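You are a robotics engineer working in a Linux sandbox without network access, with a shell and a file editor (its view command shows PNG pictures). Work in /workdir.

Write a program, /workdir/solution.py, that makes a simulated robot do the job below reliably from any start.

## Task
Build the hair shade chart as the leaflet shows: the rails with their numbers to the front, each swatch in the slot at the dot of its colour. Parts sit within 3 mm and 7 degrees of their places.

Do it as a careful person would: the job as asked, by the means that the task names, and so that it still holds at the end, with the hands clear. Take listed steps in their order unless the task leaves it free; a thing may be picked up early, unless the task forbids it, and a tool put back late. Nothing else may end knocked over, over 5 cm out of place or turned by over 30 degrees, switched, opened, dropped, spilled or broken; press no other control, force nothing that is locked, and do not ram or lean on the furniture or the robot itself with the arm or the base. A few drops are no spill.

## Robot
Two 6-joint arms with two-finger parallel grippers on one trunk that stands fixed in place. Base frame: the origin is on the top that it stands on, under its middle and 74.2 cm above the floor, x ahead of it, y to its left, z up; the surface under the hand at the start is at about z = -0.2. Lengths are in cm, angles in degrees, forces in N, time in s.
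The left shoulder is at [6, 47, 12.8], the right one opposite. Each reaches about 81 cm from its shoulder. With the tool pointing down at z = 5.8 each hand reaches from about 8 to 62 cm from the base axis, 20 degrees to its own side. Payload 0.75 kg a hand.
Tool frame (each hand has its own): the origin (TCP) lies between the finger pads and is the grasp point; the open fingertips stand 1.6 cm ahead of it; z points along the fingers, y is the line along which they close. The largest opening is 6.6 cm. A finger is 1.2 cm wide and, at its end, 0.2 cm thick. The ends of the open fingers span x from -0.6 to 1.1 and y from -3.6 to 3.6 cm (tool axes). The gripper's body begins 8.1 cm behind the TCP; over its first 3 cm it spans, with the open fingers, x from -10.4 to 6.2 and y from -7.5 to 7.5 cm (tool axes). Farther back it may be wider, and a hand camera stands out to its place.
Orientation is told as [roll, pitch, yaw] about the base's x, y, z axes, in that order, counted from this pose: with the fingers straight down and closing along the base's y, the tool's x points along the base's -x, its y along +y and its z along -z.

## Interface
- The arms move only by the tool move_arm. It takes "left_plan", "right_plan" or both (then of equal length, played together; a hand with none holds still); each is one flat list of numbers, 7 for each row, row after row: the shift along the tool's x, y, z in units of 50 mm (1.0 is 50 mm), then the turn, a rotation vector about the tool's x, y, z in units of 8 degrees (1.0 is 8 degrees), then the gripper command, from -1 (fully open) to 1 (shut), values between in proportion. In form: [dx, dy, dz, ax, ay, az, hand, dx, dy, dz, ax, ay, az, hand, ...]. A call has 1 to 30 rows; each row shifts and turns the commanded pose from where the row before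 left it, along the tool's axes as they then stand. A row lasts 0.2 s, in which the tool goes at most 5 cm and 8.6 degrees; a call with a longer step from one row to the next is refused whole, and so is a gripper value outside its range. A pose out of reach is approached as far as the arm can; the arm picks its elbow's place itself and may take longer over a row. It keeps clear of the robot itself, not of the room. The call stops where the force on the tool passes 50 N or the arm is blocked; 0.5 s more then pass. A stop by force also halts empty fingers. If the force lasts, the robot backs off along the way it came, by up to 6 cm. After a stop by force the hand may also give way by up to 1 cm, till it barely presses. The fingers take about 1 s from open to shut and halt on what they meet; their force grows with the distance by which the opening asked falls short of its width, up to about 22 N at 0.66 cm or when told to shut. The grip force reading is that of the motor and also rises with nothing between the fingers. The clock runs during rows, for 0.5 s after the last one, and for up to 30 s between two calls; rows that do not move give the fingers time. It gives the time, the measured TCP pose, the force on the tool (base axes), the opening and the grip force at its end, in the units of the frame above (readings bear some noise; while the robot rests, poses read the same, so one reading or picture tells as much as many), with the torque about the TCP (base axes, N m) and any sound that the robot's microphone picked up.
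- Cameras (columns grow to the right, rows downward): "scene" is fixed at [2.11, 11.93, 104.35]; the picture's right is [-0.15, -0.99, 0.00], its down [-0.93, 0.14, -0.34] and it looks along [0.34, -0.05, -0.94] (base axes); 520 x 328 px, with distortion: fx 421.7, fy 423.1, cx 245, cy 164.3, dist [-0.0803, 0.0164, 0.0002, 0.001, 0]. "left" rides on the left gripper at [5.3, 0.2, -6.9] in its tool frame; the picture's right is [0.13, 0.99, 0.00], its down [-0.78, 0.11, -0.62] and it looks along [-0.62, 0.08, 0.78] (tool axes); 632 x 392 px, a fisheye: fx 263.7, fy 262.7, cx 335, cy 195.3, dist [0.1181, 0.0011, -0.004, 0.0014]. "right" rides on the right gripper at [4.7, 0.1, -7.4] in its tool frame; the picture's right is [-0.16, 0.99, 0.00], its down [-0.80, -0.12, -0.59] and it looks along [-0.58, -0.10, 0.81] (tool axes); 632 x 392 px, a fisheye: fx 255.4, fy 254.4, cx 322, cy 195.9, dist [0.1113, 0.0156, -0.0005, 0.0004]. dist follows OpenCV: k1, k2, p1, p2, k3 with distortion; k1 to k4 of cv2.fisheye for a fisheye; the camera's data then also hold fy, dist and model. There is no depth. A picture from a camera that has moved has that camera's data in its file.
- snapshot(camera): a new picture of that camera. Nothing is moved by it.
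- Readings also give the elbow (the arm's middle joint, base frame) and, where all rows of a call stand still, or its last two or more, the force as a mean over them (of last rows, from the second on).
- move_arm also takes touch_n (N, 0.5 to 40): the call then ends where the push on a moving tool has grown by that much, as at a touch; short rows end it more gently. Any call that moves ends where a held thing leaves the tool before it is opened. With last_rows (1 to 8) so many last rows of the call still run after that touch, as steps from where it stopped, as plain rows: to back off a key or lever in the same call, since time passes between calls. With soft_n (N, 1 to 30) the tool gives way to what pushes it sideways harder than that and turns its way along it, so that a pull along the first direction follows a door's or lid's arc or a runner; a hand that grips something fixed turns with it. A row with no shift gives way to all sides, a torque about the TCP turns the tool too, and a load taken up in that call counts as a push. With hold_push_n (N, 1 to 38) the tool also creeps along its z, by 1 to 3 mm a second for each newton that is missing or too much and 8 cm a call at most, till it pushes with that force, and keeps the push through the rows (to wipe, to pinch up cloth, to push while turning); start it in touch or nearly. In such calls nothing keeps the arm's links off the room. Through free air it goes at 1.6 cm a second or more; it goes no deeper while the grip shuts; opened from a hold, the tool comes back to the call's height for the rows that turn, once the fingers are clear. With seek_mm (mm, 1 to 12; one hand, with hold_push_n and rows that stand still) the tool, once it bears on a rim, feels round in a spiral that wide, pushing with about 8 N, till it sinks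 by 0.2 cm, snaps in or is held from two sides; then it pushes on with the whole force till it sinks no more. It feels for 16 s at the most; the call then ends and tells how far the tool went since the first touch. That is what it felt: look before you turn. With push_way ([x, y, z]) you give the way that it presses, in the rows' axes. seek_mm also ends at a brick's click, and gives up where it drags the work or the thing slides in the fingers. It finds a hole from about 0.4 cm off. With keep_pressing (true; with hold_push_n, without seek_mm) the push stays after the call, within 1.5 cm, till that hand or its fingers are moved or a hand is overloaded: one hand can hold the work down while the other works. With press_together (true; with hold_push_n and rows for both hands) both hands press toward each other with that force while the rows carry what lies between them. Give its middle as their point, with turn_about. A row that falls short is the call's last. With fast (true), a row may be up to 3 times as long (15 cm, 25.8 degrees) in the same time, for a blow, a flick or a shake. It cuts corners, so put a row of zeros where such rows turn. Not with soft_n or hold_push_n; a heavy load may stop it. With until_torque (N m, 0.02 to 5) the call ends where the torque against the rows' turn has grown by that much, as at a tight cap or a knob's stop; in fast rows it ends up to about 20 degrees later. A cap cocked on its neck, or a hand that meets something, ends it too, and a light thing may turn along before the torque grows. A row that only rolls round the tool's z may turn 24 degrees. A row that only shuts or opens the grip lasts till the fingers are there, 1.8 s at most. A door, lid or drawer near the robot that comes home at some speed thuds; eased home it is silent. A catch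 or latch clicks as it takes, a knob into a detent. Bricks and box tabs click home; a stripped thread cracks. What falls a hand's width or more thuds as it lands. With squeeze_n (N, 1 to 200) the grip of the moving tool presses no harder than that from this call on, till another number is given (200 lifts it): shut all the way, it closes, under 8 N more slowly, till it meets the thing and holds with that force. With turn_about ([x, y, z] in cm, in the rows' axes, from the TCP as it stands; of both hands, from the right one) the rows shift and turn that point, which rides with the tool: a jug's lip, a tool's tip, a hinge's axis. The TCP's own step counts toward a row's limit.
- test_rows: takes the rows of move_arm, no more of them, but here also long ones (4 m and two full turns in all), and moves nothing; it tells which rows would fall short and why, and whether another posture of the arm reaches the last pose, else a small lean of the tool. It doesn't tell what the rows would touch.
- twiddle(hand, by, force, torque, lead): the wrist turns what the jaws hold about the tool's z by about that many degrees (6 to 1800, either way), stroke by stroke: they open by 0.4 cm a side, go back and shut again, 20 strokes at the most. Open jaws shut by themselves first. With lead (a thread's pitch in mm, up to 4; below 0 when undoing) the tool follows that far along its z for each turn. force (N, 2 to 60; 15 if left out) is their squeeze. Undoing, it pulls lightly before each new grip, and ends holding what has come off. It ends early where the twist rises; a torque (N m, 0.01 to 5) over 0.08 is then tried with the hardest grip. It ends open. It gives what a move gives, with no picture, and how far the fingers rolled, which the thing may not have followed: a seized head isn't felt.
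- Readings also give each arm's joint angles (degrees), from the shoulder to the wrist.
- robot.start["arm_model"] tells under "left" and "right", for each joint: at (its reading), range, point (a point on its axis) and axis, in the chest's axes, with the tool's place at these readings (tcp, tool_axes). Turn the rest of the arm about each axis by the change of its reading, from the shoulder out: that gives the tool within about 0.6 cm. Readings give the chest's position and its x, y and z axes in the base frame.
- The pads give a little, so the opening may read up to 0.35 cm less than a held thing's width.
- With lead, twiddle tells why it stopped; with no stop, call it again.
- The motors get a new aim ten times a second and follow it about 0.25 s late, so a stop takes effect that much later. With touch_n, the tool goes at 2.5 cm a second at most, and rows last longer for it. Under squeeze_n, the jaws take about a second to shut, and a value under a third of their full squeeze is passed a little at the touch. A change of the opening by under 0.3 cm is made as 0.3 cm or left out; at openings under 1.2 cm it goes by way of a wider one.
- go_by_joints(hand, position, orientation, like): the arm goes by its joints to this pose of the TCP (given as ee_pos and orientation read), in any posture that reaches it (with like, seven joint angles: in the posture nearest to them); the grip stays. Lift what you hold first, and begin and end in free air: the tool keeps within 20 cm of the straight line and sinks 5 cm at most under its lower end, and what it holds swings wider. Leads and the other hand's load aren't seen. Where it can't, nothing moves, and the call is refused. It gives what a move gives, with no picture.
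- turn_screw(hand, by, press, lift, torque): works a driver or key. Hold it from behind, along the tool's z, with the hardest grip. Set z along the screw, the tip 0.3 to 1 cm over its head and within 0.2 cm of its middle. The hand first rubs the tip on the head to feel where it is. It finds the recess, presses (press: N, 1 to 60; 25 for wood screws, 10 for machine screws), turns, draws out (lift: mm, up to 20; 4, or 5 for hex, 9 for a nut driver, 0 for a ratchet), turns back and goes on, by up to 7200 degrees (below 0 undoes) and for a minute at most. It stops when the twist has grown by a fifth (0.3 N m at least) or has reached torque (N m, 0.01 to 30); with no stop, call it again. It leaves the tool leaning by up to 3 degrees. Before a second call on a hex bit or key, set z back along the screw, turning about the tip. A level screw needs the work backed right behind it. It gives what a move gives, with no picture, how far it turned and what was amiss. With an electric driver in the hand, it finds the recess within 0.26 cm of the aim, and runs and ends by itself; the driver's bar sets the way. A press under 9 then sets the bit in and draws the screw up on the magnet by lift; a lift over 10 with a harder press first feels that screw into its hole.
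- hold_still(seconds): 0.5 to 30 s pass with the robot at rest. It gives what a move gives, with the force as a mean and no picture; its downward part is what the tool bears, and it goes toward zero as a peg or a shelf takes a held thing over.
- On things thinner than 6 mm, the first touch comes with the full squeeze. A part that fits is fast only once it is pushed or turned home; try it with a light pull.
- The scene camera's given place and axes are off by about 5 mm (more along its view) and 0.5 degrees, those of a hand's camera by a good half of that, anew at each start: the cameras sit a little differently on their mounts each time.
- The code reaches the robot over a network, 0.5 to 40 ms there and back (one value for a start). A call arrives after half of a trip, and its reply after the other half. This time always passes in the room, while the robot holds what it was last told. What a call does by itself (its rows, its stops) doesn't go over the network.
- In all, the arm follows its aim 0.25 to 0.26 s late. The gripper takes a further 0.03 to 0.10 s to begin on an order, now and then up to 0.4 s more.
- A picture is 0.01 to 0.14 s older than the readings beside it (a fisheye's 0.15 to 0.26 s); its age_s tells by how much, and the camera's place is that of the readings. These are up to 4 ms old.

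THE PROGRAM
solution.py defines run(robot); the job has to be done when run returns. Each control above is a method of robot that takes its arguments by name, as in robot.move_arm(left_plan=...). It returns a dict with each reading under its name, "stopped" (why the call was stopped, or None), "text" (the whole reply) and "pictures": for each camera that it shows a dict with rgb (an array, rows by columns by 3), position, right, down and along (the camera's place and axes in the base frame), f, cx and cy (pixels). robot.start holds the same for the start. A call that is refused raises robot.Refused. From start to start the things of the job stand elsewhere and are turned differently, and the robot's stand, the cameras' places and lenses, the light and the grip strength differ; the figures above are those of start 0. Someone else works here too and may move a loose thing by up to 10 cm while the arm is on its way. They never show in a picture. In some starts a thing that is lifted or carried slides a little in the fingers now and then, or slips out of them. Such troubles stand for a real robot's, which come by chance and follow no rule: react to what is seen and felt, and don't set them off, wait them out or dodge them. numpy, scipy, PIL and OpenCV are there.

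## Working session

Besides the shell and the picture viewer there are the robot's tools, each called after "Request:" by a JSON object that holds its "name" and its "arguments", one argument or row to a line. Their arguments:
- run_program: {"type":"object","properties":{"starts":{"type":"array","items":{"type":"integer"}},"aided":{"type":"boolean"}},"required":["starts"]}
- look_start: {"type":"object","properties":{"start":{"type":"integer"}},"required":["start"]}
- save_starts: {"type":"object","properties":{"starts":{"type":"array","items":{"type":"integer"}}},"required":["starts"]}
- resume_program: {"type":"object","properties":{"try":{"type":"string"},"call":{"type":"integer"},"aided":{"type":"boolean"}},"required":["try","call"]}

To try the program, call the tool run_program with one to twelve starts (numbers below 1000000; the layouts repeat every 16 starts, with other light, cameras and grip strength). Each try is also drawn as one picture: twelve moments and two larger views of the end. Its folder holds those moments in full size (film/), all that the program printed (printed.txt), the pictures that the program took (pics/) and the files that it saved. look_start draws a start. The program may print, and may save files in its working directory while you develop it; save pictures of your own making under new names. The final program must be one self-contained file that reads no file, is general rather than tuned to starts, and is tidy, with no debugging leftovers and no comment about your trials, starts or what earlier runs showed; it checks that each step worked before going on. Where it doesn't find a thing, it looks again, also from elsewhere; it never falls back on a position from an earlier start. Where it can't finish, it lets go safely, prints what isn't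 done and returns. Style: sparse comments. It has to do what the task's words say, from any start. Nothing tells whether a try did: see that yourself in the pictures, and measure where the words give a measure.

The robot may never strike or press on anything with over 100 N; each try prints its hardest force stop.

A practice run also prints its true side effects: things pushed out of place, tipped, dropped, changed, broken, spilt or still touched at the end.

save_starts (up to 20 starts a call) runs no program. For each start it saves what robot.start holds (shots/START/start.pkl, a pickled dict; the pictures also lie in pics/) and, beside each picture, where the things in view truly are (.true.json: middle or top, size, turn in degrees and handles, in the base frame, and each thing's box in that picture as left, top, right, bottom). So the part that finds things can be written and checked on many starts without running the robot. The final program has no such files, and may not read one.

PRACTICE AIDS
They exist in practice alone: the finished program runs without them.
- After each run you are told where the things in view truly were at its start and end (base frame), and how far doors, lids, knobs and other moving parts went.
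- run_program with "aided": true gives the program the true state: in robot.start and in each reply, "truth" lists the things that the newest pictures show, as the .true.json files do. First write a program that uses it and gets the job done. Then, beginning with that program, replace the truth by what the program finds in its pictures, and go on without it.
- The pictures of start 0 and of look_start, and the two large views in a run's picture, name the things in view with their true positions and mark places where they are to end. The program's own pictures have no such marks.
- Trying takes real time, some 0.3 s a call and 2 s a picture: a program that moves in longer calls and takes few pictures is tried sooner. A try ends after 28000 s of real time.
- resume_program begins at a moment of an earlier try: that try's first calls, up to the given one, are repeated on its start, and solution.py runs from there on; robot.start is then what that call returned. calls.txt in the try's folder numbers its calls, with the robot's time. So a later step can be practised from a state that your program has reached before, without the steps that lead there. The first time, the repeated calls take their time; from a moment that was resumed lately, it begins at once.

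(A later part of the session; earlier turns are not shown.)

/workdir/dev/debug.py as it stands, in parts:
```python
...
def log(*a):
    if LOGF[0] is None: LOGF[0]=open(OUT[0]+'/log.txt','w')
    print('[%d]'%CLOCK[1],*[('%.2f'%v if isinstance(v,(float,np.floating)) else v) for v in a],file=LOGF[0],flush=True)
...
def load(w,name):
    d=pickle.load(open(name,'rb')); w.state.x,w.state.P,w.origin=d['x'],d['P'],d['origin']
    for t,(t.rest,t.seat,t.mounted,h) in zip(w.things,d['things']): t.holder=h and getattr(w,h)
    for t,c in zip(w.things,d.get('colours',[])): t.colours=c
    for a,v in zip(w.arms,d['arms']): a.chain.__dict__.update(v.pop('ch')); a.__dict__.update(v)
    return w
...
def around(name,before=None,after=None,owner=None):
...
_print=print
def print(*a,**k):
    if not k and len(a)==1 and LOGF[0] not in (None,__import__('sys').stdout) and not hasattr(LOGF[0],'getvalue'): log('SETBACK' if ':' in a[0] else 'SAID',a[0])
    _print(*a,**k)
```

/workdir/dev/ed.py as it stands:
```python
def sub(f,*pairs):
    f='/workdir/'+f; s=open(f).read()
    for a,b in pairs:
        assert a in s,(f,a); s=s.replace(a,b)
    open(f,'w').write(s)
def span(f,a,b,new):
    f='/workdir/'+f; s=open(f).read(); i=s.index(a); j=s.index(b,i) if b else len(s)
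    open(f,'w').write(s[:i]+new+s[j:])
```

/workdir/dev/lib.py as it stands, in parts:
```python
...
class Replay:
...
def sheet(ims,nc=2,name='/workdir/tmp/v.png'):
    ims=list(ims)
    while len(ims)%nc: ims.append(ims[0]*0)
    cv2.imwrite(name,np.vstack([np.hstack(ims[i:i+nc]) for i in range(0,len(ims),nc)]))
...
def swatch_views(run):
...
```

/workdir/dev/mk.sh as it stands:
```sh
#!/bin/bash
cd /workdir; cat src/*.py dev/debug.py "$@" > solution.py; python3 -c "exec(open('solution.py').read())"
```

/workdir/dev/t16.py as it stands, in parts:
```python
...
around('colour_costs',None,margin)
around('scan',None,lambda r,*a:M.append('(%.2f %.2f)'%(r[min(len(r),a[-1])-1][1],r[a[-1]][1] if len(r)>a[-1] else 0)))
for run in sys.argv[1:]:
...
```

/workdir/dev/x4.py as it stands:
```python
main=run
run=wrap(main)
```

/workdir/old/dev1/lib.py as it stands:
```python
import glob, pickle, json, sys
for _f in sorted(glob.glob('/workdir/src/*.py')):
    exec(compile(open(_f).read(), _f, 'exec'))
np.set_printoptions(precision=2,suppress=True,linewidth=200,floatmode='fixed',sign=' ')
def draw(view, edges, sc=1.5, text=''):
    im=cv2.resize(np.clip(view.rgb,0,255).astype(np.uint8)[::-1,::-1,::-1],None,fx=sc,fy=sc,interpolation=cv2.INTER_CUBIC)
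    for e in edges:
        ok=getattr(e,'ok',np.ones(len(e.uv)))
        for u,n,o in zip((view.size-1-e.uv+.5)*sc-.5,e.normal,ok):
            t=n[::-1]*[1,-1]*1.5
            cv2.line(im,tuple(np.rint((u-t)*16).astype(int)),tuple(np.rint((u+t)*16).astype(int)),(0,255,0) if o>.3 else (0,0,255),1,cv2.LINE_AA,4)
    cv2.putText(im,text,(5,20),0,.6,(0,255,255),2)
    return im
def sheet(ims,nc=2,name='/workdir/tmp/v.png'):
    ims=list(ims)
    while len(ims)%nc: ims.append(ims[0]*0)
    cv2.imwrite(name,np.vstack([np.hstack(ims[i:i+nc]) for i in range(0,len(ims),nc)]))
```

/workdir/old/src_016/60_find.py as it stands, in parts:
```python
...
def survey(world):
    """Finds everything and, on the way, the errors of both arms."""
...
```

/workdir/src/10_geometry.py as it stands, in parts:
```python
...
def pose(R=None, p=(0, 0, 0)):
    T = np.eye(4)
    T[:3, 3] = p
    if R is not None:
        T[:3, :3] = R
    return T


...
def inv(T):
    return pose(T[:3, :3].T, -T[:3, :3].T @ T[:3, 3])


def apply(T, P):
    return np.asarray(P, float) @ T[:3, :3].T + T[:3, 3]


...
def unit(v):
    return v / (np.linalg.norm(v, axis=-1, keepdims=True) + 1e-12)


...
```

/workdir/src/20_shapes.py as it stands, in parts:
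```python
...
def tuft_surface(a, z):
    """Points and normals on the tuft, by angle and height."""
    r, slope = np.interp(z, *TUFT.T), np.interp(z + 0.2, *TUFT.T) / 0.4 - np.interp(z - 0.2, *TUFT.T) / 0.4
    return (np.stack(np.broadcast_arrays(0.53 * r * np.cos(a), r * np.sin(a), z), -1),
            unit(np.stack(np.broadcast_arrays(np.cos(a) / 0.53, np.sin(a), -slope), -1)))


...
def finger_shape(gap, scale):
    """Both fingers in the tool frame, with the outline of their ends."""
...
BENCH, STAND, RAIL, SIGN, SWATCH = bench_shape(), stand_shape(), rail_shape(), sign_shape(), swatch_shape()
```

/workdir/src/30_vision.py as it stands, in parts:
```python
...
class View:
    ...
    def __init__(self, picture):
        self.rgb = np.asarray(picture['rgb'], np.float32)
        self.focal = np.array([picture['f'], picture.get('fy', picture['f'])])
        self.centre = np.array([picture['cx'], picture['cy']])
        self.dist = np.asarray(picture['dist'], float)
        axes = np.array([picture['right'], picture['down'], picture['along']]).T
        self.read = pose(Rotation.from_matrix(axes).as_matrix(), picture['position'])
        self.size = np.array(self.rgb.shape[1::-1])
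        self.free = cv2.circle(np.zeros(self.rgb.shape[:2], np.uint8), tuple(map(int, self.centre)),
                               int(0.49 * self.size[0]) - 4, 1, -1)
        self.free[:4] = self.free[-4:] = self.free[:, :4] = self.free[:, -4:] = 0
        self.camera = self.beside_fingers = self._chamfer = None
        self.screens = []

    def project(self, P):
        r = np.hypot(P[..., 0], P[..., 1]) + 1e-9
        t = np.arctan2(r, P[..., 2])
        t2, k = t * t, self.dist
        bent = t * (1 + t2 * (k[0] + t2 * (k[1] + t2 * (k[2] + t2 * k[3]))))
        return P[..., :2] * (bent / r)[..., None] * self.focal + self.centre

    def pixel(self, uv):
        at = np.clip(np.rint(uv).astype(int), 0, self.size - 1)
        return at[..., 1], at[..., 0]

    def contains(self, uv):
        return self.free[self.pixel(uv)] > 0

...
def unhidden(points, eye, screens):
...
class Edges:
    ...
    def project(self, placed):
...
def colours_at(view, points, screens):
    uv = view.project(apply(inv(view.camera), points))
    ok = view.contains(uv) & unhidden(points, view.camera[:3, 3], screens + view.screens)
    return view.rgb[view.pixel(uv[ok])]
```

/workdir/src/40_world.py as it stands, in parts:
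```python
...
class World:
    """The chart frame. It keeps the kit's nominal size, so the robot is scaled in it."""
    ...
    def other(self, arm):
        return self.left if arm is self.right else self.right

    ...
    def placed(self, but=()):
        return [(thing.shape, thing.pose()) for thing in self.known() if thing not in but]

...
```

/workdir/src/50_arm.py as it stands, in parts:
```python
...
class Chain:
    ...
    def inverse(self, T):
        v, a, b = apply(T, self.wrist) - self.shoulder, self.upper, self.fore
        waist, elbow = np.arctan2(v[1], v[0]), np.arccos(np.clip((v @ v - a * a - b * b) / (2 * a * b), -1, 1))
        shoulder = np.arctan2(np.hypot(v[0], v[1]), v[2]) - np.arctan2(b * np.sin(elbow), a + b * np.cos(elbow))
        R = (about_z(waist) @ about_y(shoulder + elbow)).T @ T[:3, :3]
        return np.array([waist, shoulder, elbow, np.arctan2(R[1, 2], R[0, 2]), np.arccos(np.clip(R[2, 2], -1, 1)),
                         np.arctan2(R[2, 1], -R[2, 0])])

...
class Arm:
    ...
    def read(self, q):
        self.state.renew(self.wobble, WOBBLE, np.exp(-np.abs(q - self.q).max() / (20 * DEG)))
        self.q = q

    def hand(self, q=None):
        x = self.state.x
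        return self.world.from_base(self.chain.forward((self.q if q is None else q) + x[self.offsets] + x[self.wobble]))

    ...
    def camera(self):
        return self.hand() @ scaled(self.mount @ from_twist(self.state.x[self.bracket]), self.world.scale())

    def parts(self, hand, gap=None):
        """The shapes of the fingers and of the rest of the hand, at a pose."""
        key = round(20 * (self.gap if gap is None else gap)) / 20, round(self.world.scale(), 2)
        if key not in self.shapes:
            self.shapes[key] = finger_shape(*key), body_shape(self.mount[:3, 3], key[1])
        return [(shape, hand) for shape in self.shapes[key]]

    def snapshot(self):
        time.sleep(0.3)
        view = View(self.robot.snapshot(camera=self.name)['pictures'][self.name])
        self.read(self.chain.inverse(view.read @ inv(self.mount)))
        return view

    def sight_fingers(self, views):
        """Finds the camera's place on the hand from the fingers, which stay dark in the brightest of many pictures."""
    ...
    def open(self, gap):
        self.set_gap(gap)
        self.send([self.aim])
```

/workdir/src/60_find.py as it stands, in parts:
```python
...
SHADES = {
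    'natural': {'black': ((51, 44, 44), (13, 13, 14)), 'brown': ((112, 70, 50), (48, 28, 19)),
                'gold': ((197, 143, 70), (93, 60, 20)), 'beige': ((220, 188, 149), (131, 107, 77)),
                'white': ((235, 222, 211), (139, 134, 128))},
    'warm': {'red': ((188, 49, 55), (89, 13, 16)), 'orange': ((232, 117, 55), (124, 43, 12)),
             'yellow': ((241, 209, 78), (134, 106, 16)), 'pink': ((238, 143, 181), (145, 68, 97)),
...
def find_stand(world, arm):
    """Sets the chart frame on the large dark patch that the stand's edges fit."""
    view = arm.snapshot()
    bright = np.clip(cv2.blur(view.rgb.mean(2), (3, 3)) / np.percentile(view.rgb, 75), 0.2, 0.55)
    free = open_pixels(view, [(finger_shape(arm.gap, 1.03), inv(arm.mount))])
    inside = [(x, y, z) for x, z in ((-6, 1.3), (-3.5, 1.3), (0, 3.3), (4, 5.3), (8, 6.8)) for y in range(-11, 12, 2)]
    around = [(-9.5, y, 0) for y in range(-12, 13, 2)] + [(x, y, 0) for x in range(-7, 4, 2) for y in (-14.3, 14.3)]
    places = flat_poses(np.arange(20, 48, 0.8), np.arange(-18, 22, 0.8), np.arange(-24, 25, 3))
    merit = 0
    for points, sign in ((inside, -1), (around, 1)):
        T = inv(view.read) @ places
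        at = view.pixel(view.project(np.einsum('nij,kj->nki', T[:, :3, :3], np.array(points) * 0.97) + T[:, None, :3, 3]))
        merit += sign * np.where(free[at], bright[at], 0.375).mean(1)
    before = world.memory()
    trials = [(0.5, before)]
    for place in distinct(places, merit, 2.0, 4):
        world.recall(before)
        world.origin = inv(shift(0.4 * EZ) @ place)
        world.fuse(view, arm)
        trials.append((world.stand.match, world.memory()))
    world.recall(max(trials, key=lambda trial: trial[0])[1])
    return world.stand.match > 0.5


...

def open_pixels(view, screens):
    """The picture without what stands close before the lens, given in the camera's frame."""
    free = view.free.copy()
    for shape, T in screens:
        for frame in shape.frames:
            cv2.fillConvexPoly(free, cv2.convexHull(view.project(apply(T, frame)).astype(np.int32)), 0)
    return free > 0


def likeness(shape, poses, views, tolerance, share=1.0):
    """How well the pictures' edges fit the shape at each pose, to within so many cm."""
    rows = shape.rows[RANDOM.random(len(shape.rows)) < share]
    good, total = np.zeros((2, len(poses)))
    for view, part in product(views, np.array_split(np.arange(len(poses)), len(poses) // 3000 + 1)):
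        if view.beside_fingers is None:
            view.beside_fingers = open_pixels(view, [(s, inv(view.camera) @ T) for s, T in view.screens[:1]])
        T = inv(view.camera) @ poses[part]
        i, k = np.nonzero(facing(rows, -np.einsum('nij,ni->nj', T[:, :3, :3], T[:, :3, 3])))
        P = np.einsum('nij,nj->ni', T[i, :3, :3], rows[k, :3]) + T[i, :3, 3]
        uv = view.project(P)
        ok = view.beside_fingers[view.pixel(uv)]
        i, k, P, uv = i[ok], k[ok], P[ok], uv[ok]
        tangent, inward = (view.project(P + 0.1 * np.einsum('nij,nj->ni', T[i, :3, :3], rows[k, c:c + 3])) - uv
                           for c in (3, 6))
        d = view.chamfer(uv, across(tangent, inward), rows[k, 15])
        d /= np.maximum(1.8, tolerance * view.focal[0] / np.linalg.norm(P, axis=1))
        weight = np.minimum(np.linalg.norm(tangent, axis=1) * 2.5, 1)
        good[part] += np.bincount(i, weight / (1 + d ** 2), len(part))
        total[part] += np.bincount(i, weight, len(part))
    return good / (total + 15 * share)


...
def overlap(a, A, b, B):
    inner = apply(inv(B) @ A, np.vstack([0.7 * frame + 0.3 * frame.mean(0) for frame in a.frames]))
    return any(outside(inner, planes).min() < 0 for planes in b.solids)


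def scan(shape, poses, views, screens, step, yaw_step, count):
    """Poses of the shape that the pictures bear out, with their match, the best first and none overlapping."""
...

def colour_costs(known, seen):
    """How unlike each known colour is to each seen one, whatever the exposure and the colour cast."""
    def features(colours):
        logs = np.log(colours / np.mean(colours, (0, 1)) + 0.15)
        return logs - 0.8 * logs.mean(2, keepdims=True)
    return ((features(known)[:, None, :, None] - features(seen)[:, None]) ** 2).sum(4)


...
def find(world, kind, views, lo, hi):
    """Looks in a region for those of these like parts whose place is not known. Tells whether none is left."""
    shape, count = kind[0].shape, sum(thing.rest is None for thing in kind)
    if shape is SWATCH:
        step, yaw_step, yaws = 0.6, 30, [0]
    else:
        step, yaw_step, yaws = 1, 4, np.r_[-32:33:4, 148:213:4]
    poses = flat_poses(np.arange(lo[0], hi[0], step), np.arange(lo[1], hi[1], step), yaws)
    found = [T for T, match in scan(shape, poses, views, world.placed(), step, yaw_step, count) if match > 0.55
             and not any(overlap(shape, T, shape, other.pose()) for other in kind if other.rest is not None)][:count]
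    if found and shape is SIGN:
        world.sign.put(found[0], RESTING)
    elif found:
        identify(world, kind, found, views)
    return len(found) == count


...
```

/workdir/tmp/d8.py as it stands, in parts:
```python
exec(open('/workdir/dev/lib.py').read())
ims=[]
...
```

View /workdir/tmp/v.png

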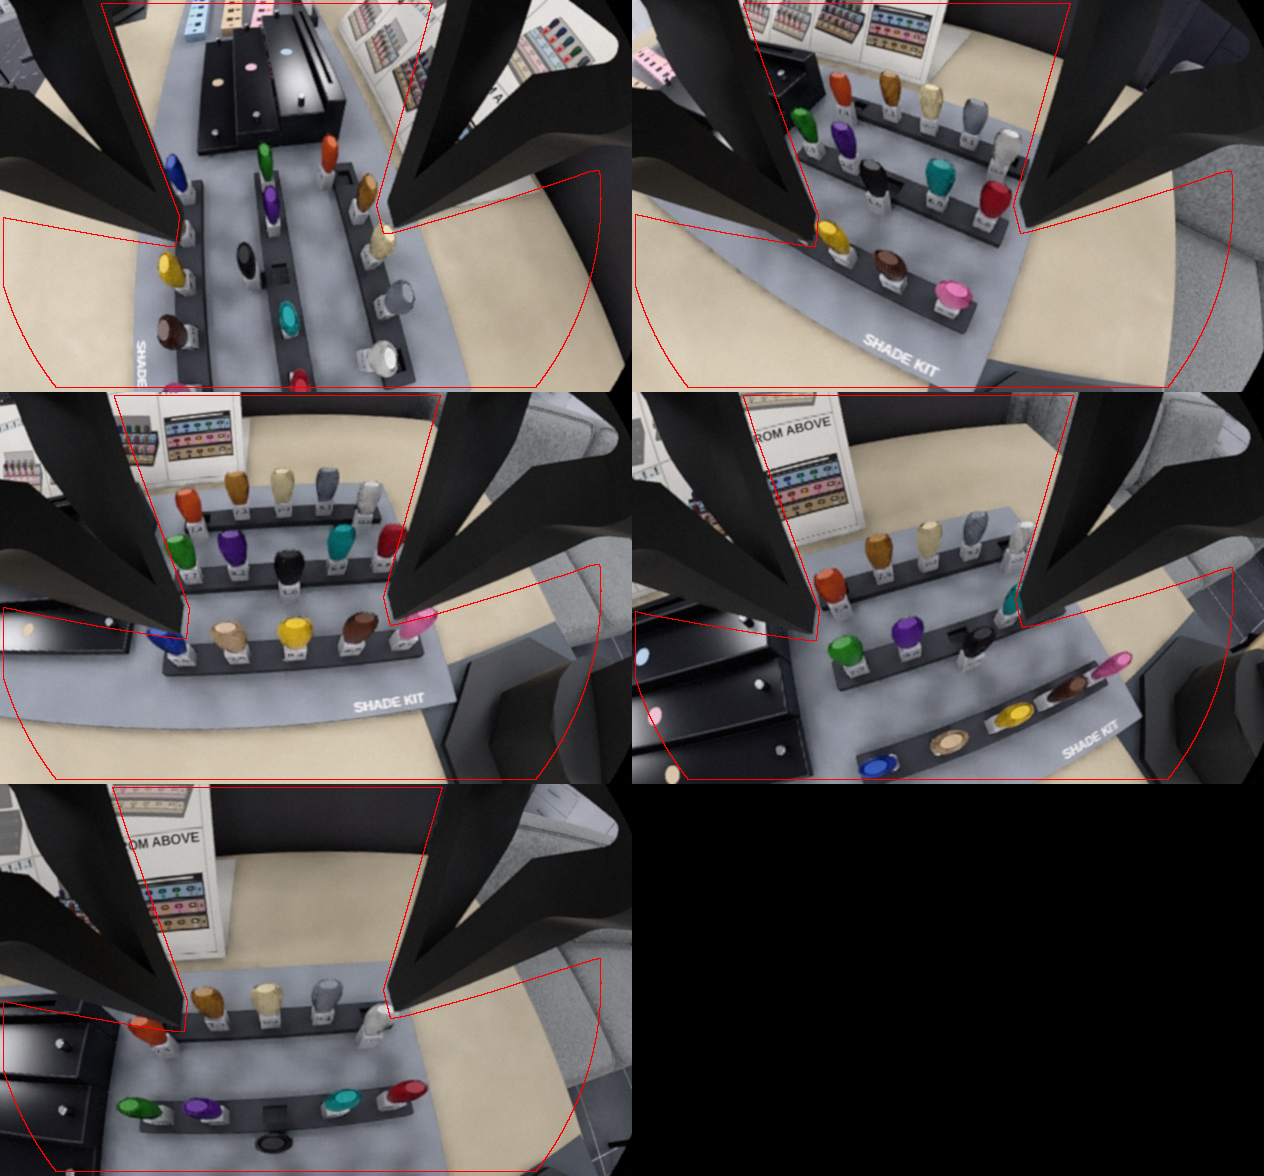

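```bash
cd /workdir && export OMP_NUM_THREADS=1 && cat > tmp/e.py <<'E'
exec(open('/workdir/dev/ed.py').read())
sub('src/60_find.py',
("""    found = [T for T, match in scan(shape, poses, views, world.placed(), step, yaw_step, count) if match > 0.55
             and not any(overlap(shape, T, shape, other.pose()) for other in kind if other.rest is not None)][:count]
""","""    taken = [(other.shape, other.pose()) for other in kind + [world.stand] if other.rest is not None]
    found = [T for T, match in scan(shape, poses, views, world.placed(), step, yaw_step, count)
             if match > 0.5 and not any(overlap(shape, T, *other) for other in taken)][:count]
"""))
E
python3 tmp/e.py
cat > tmp/a.py <<'E'
exec(open('/workdir/dev/lib.py').read())
D={}
cur=[]
around('colour_costs',None,lambda r,k,s:cur.append((k,s)))
def sc(r,shape,poses,views,screens,step,ys,count):
    r=[x for x in r if not overlap(shape,x[0],STAND,np.eye(4))]
    M.append('(%.2f %.2f)'%(r[min(len(r),count)-1][1],r[count][1] if len(r)>count else 0))
around('scan',None,sc)
for run in sys.argv[2:]:
    LOGF[0]=io.StringIO(); cur=[]; M=[]
    rep=Replay(run); w=World(rep)
    try: survey(w)
    except Exception as e: _print(run,repr(e)); continue
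    D[run]=cur; _print(run,*M)
pickle.dump(D,open(sys.argv[1],'wb'))
E
(python3 tmp/a.py tmp/col1.pkl 016_start{0..9} & python3 tmp/a.py tmp/col2.pkl 016_start{10,11} 008_start{0,1,2,3,8} 009_start{5,7,12,15}; wait)
```

```text
016_start0 (0.94 0.00) (0.94 0.00) (0.74 0.41)
016_start1 (0.94 0.00) (0.93 0.00) (0.55 0.32)
016_start2 (0.94 0.00) (0.90 0.00) (0.67 0.38)
016_start3 (0.90 0.00) (0.92 0.00) (0.73 0.40)
016_start4 (0.94 0.00) (0.90 0.00) (0.66 0.40)
016_start5 (0.92 0.30) (0.91 0.00) (0.71 0.41)
016_start6 (0.92 0.00) (0.91 0.00) (0.68 0.37)
016_start7 (0.92 0.23) (0.92 0.00) (0.67 0.35)
016_start8 (0.93 0.32) (0.90 0.00) (0.74 0.39)
016_start9 (0.93 0.00) (0.92 0.00) (0.74 0.37)
016_start10 (0.93 0.00) (0.92 0.00) (0.71 0.40)
016_start11 (0.93 0.00) (0.91 0.00) (0.60 0.37)
008_start0 (0.94 0.00) (0.94 0.00) (0.74 0.41)
008_start1 (0.94 0.00) (0.93 0.00) (0.57 0.33)
008_start2 (0.93 0.00) (0.89 0.00) (0.67 0.41)
008_start3 (0.90 0.34) (0.91 0.00) (0.71 0.38)
008_start8 (0.92 0.00) (0.90 0.00) (0.72 0.38)
009_start5 (0.94 0.31) (0.92 0.00) (0.71 0.43)
009_start7 (0.91 0.28) (0.92 0.00) (0.68 0.43)
009_start12 (0.93 0.00) (0.92 0.00) (0.72 0.43)
009_start15 (0.91 0.28) (0.90 0.00) (0.74 0.42)
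```

```bash
cd /workdir && export OMP_NUM_THREADS=1 && sed -i 's/if match > 0.5 and not any(overlap/if match > 0.48 and not any(overlap/' src/60_find.py && cat > tmp/a.py <<'E'
exec(open('/workdir/dev/lib.py').read())
D={**pickle.load(open('tmp/col1.pkl','rb')),**pickle.load(open('tmp/col2.pkl','rb'))}
names=[n for r in SHADES.values() for n in r]
def feat(c,b,o):
    c=np.array(c,float); l=np.log(c/np.mean(c,(0,1))+o); return (l-(1-b)*l.mean(2,keepdims=True))[:,0]
for b,o in product((0.1,0.14,0.2,0.3),(0.1,0.15,0.3)):
    worst=[]
    for run,cur in D.items():
        k,s=cur[1]; K,S=feat(k,b,o),feat(s,b,o)
        C=((K[:,None]-S[None])**2).sum(2); i,j=linear_sum_assignment(C); S=S[j]
        # swap margin relative to ideal
        m=[(((K[a]-K[c])@(S[a]-S[c]))/((K[a]-K[c])@(K[a]-K[c])),names[a],names[c],run) for a,c in combinations(range(15),2)]
        worst.append(min(m))
    worst.sort(); _print(b,o,[('%.2f'%w[0],)+w[1:] for w in worst[:3]])
for run,cur in D.items():
    k,s=cur[1]; K,S=feat(k,.2,.15),feat(s,.2,.15); C=((K[:,None]-S[None])**2).sum(2); i,j=linear_sum_assignment(C); s=np.array(s)[j,0]
    _print(run,s[[3,9,4,14]].astype(int).tolist())
E
python3 tmp/a.py
```

```text
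0.1 0.1 [('0.31', 'black', 'cream', '016_start11'), ('0.66', 'gold', 'orange', '016_start10'), ('0.66', 'gold', 'orange', '016_start1')]
0.1 0.15 [('0.29', 'black', 'cream', '016_start11'), ('0.67', 'beige', 'orange', '016_start10'), ('0.70', 'gold', 'orange', '016_start1')]
0.1 0.3 [('0.26', 'black', 'cream', '016_start11'), ('0.69', 'beige', 'orange', '016_start10'), ('0.75', 'gold', 'orange', '016_start1')]
0.14 0.1 [('0.28', 'cream', 'grey', '016_start11'), ('0.66', 'gold', 'orange', '016_start10'), ('0.66', 'gold', 'orange', '016_start1')]
0.14 0.15 [('0.29', 'cream', 'grey', '016_start11'), ('0.67', 'beige', 'orange', '016_start10'), ('0.69', 'gold', 'orange', '016_start1')]
0.14 0.3 [('0.28', 'black', 'cream', '016_start11'), ('0.69', 'beige', 'orange', '016_start10'), ('0.74', 'beige', 'cream', '008_start1')]
0.2 0.1 [('0.26', 'white', 'cream', '016_start11'), ('0.66', 'gold', 'orange', '016_start1'), ('0.66', 'gold', 'orange', '016_start10')]
0.2 0.15 [('0.22', 'beige', 'grey', '016_start11'), ('0.68', 'beige', 'orange', '016_start10'), ('0.69', 'beige', 'cream', '008_start1')]
0.2 0.3 [('0.25', 'beige', 'grey', '016_start11'), ('0.69', 'beige', 'cream', '008_start1'), ('0.70', 'beige', 'orange', '016_start10')]
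0.3 0.1 [('0.06', 'white', 'cream', '016_start11'), ('0.59', 'beige', 'cream', '008_start1'), ('0.65', 'gold', 'orange', '016_start1')]
0.3 0.15 [('0.05', 'white', 'cream', '016_start11'), ('0.59', 'beige', 'cream', '008_start1'), ('0.68', 'gold', 'orange', '016_start1')]
0.3 0.3 [('0.03', 'white', 'cream', '016_start11'), ('0.59', 'beige', 'cream', '008_start1'), ('0.68', 'beige', 'cream', '009_start5')]
016_start0 [[129, 113, 87], [133, 130, 103], [141, 147, 151], [72, 79, 89]]
016_start1 [[145, 130, 94], [137, 136, 100], [160, 173, 161], [86, 96, 98]]
016_start2 [[169, 146, 105], [162, 157, 116], [171, 177, 172], [94, 100, 107]]
016_start3 [[150, 123, 90], [169, 156, 120], [168, 164, 166], [94, 96, 108]]
016_start4 [[144, 119, 87], [141, 130, 98], [151, 147, 140], [83, 85, 88]]
016_start5 [[153, 135, 99], [142, 138, 103], [165, 171, 168], [89, 96, 103]]
016_start6 [[133, 108, 68], [141, 129, 93], [134, 133, 126], [81, 84, 90]]
016_start7 [[129, 111, 86], [149, 139, 111], [136, 135, 135], [70, 71, 79]]
016_start8 [[116, 106, 80], [122, 123, 92], [126, 137, 133], [66, 78, 84]]
016_start9 [[141, 110, 81], [151, 134, 104], [149, 140, 138], [80, 80, 89]]
016_start10 [[108, 95, 78], [121, 121, 103], [123, 132, 139], [74, 84, 97]]
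016_start11 [[34, 32, 32], [143, 131, 104], [134, 133, 134], [77, 80, 90]]
008_start0 [[126, 110, 85], [135, 131, 104], [141, 148, 152], [69, 77, 87]]
008_start1 [[145, 130, 95], [136, 133, 97], [156, 168, 156], [85, 96, 98]]
008_start2 [[173, 150, 107], [163, 157, 116], [170, 176, 171], [94, 101, 107]]
008_start3 [[157, 130, 97], [173, 161, 123], [181, 176, 179], [96, 97, 109]]
008_start8 [[120, 109, 82], [122, 122, 92], [125, 137, 133], [64, 76, 82]]
009_start5 [[153, 134, 100], [146, 140, 105], [159, 164, 161], [90, 98, 105]]
009_start7 [[131, 112, 88], [148, 138, 110], [134, 134, 133], [71, 73, 81]]
009_start12 [[129, 108, 79], [125, 118, 88], [124, 127, 126], [79, 83, 91]]
009_start15 [[138, 128, 94], [141, 144, 108], [149, 161, 153], [71, 83, 87]]
```

```bash
cd /workdir && export OMP_NUM_THREADS=1 && cat > tmp/a.py <<'E'
exec(open('/workdir/dev/lib.py').read())
w,views,lo,hi=swatch_views('016_start11')
find(w,w.swatches,views,lo,hi)
t=min(w.swatches,key=lambda t:np.linalg.norm(t.pose()[:2,3]-(-8.2,-24)))
print(t.name,t.pose()[:3,3],t.colours)
P,N=[v.reshape(-1,3) for v in tuft_surface(np.arange(24)[:, None] * np.pi / 12, np.linspace(4.2, 6.6, 5))]
ims=[]
for v in views:
    T=t.pose(); shown=(unit(apply(inv(T), v.camera[:3, 3]) - P) * N).sum(1) > 0.35
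    Q=apply(T,P[shown]); uv=v.project(apply(inv(v.camera),Q)); ok=unhidden(Q,v.camera[:3,3],w.placed()+v.screens)
    print(len(Q),ok.sum(),unhidden(Q,v.camera[:3,3],w.placed()).sum(),unhidden(Q,v.camera[:3,3],[(SWATCH,T)]).sum(),np.median(v.rgb[v.pixel(uv)],0))
    im=cv2.resize(v.rgb.astype(np.uint8),None,fx=4,fy=4)
    for u,o in zip(uv,ok): cv2.circle(im,tuple((u*4+1.5).astype(int)),1,(0,255,0) if o else (255,0,0),-1)
    c=(uv.mean(0)*4).astype(int); im=cv2.getRectSubPix(im,(240,240),(float(c[0]),float(c[1])))
    ims.append(im[::-1,::-1,::-1])
sheet(ims,5)
E
python3 tmp/a.py
```

```text
numpy/_core/fromnumeric.py:3860: RuntimeWarning: Mean of empty slice.
  return _methods._mean(a, axis=axis, dtype=dtype,
numpy/_core/_methods.py:136: RuntimeWarning: invalid value encountered in divide
  ret = um.true_divide(
/workdir/tmp/a.py:14: RuntimeWarning: Mean of empty slice.
  c=(uv.mean(0)*4).astype(int); im=cv2.getRectSubPix(im,(240,240),(float(c[0]),float(c[1])))
/workdir/tmp/a.py:14: RuntimeWarning: invalid value encountered in cast
  c=(uv.mean(0)*4).astype(int); im=cv2.getRectSubPix(im,(240,240),(float(c[0]),float(c[1])))
bash:  5038 Segmentation fault         python3 tmp/a.py
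```

View /workdir/tmp/v.png

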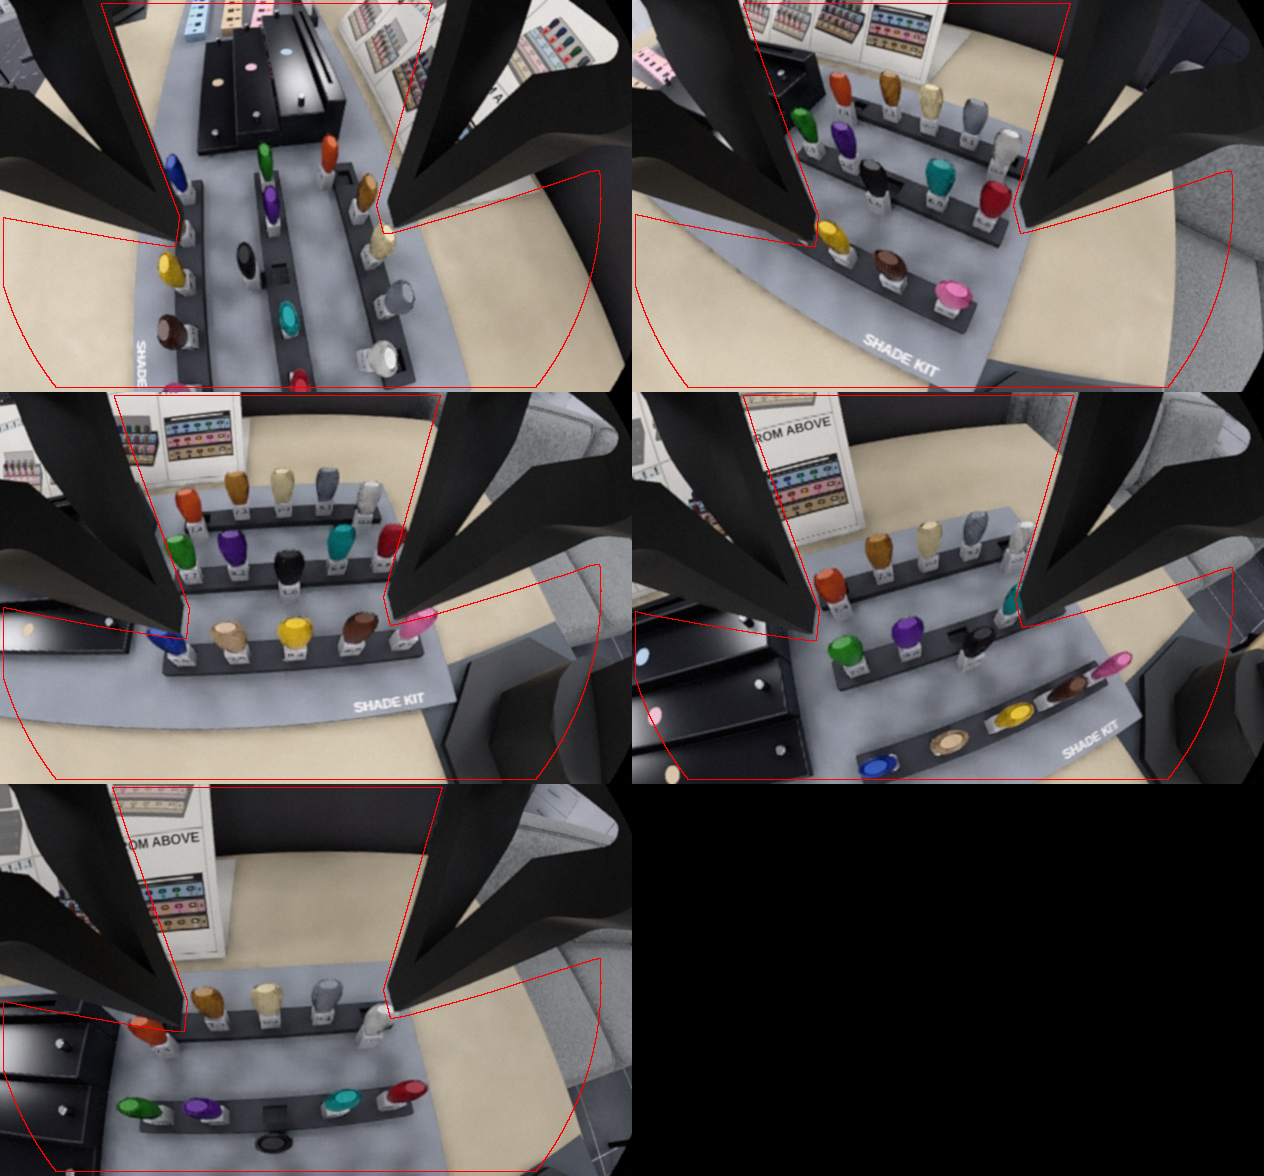

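```bash
cd /workdir && export OMP_NUM_THREADS=1 && cat > tmp/e.py <<'E'
exec(open('/workdir/dev/ed.py').read())
sub('src/30_vision.py',
("""        self.camera = self.beside_fingers = self._chamfer = None
        self.screens = []
""","""        self.camera = self.beside_fingers = self._chamfer = None
        self.screens = []

    def mask_fingers(self, shape, T):
        free = self.free.copy()
        for frame in shape.frames:
            hull = cv2.convexHull(self.project(apply(T, frame)).astype(np.int32))
            cv2.polylines(cv2.fillConvexPoly(free, hull, 0), [hull], True, 0, 8)
        self.beside_fingers = free > 0
"""),
("""    ok = view.contains(uv) & unhidden(""","""    ok = view.beside_fingers[view.pixel(uv)] & unhidden("""))
sub('src/50_arm.py',
("""        self.read(self.chain.inverse(view.read @ inv(self.mount)))
        return view
""","""        self.read(self.chain.inverse(view.read @ inv(self.mount)))
        view.mask_fingers(*self.parts(inv(self.camera()) @ self.hand())[0])
        return view
"""))
sub('src/60_find.py',
("""    free = open_pixels(view, [(finger_shape(arm.gap, 1.03), inv(arm.mount))])
""",""),
("np.where(free[at],","np.where(view.beside_fingers[at],"),
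("""        if view.beside_fingers is None:
            view.beside_fingers = open_pixels(view, [(s, inv(view.camera) @ T) for s, T in view.screens[:1]])
""",""),
("sum(1) > 0.35","sum(1) > 0.28"),("np.linspace(4.2, 6.6, 5)","np.linspace(4.7, 6.7, 6)"))
span('src/60_find.py','def open_pixels','def likeness','')
E
python3 tmp/e.py; grep -n "def likeness" -B4 src/60_find.py
cat > dev/t17.py <<'E'
exec(open('/workdir/dev/lib.py').read())
names=[n for r in SHADES.values() for n in r]
def feat(c,b=.2,o=.15):
    c=np.array(c,float); l=np.log(c/np.mean(c,(0,1))+o); return (l-(1-b)*l.mean(2,keepdims=True))[:,0]
cur=[]
around('colour_costs',None,lambda r,k,s:cur.append((k,s)))
def sc(r,shape,poses,views,screens,step,ys,count):
    r=[x for x in r if not overlap(shape,x[0],STAND,np.eye(4))]
    M.append('(%.2f %.2f)'%(r[min(len(r),count)-1][1],r[count][1] if len(r)>count else 0))
around('scan',None,sc)
D={}
for run in sys.argv[2:]:
    LOGF[0]=io.StringIO(); cur=[]; M=[]
    rep=Replay(run); w=World(rep)
    try: survey(w)
    except Exception as e: _print(run,repr(e)); continue
    k,s=cur[1]; K,S=feat(k),feat(s); C=((K[:,None]-S[None])**2).sum(2); i,j=linear_sum_assignment(C); S=S[j]
    m=min((((K[a]-K[c])@(S[a]-S[c]))/((K[a]-K[c])@(K[a]-K[c])),names[a],names[c]) for a,c in combinations(range(15),2))
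    D[run]=np.array(s)[j,0]; _print(run,*M,'%.2f'%m[0],*m[1:])
pickle.dump(D,open(sys.argv[1],'wb'))
E
(python3 dev/t17.py tmp/col1.pkl 016_start{0..9} & python3 dev/t17.py tmp/col2.pkl 016_start{10,11} 008_start{0,1,2,3,8} 009_start{5,7,12,15}; wait)
```

```text
55-        poses = poses[(np.linalg.norm(change[:, :3, 3], axis=1) > apart) | (np.abs(change[:, :3, :3]).max((1, 2)) > 1.2)]
56-    return np.array(kept)
57-
58-
59:def likeness(shape, poses, views, tolerance, share=1.0):
016_start0 (0.94 0.00) (0.93 0.00) (0.75 0.38) 0.77 gold yellow
016_start1 (0.94 0.34) (0.93 0.00) (0.55 0.33) 0.65 gold orange
016_start2 (0.94 0.00) (0.90 0.00) (0.68 0.38) 0.83 gold yellow
016_start3 (0.90 0.36) (0.92 0.00) (0.73 0.40) 0.84 orange yellow
016_start4 (0.92 0.00) (0.90 0.00) (0.66 0.40) 0.76 gold yellow
016_start5 (0.92 0.31) (0.91 0.00) (0.72 0.39) 0.86 black brown
016_start6 (0.92 0.00) (0.91 0.00) (0.68 0.35) 0.83 white grey
016_start7 (0.92 0.26) (0.92 0.00) (0.67 0.43) 0.72 gold yellow
016_start8 (0.93 0.32) (0.90 0.00) (0.73 0.33) 0.84 gold orange
016_start9 (0.93 0.24) (0.93 0.00) (0.74 0.37) 0.74 gold orange
016_start10 (0.93 0.31) (0.92 0.00) (0.71 0.40) 0.70 beige orange
016_start11 (0.93 0.00) (0.92 0.00) (0.65 0.36) 0.70 black brown
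008_start0 (0.94 0.00) (0.94 0.00) (0.74 0.40) 0.76 gold yellow
008_start1 (0.94 0.33) (0.93 0.00) (0.57 0.33) 0.77 gold orange
008_start2 (0.93 0.00) (0.88 0.00) (0.67 0.38) 0.84 purple grey
008_start3 (0.90 0.35) (0.91 0.00) (0.71 0.41) 0.82 gold red
008_start8 (0.93 0.00) (0.90 0.00) (0.69 0.38) 0.89 brown orange
009_start5 (0.95 0.30) (0.92 0.00) (0.71 0.42) 0.78 beige cream
009_start7 (0.90 0.30) (0.92 0.00) (0.68 0.44) 0.72 gold yellow
009_start12 (0.94 0.00) (0.92 0.00) (0.72 0.42) 0.77 white grey
009_start15 (0.91 0.00) (0.90 0.00) (0.74 0.42) 0.67 gold yellow
```

```bash
cd /workdir && export OMP_NUM_THREADS=1 && bash dev/mk.sh dev/x4.py && timeout 500 python3 dev/smoke.py dev/x4.py 008_start1 | tail -5; cp -r src old/src_017
```

```text
[493] watch 0.00 1 [-0.00  0.00 -0.00 -0.00  0.01  0.00]
[493] IN
[495]   go [ 0.01 -0.00  0.03] [0.3, 0.0, 0.7]
[497] INSPECT
The chart is complete.
```

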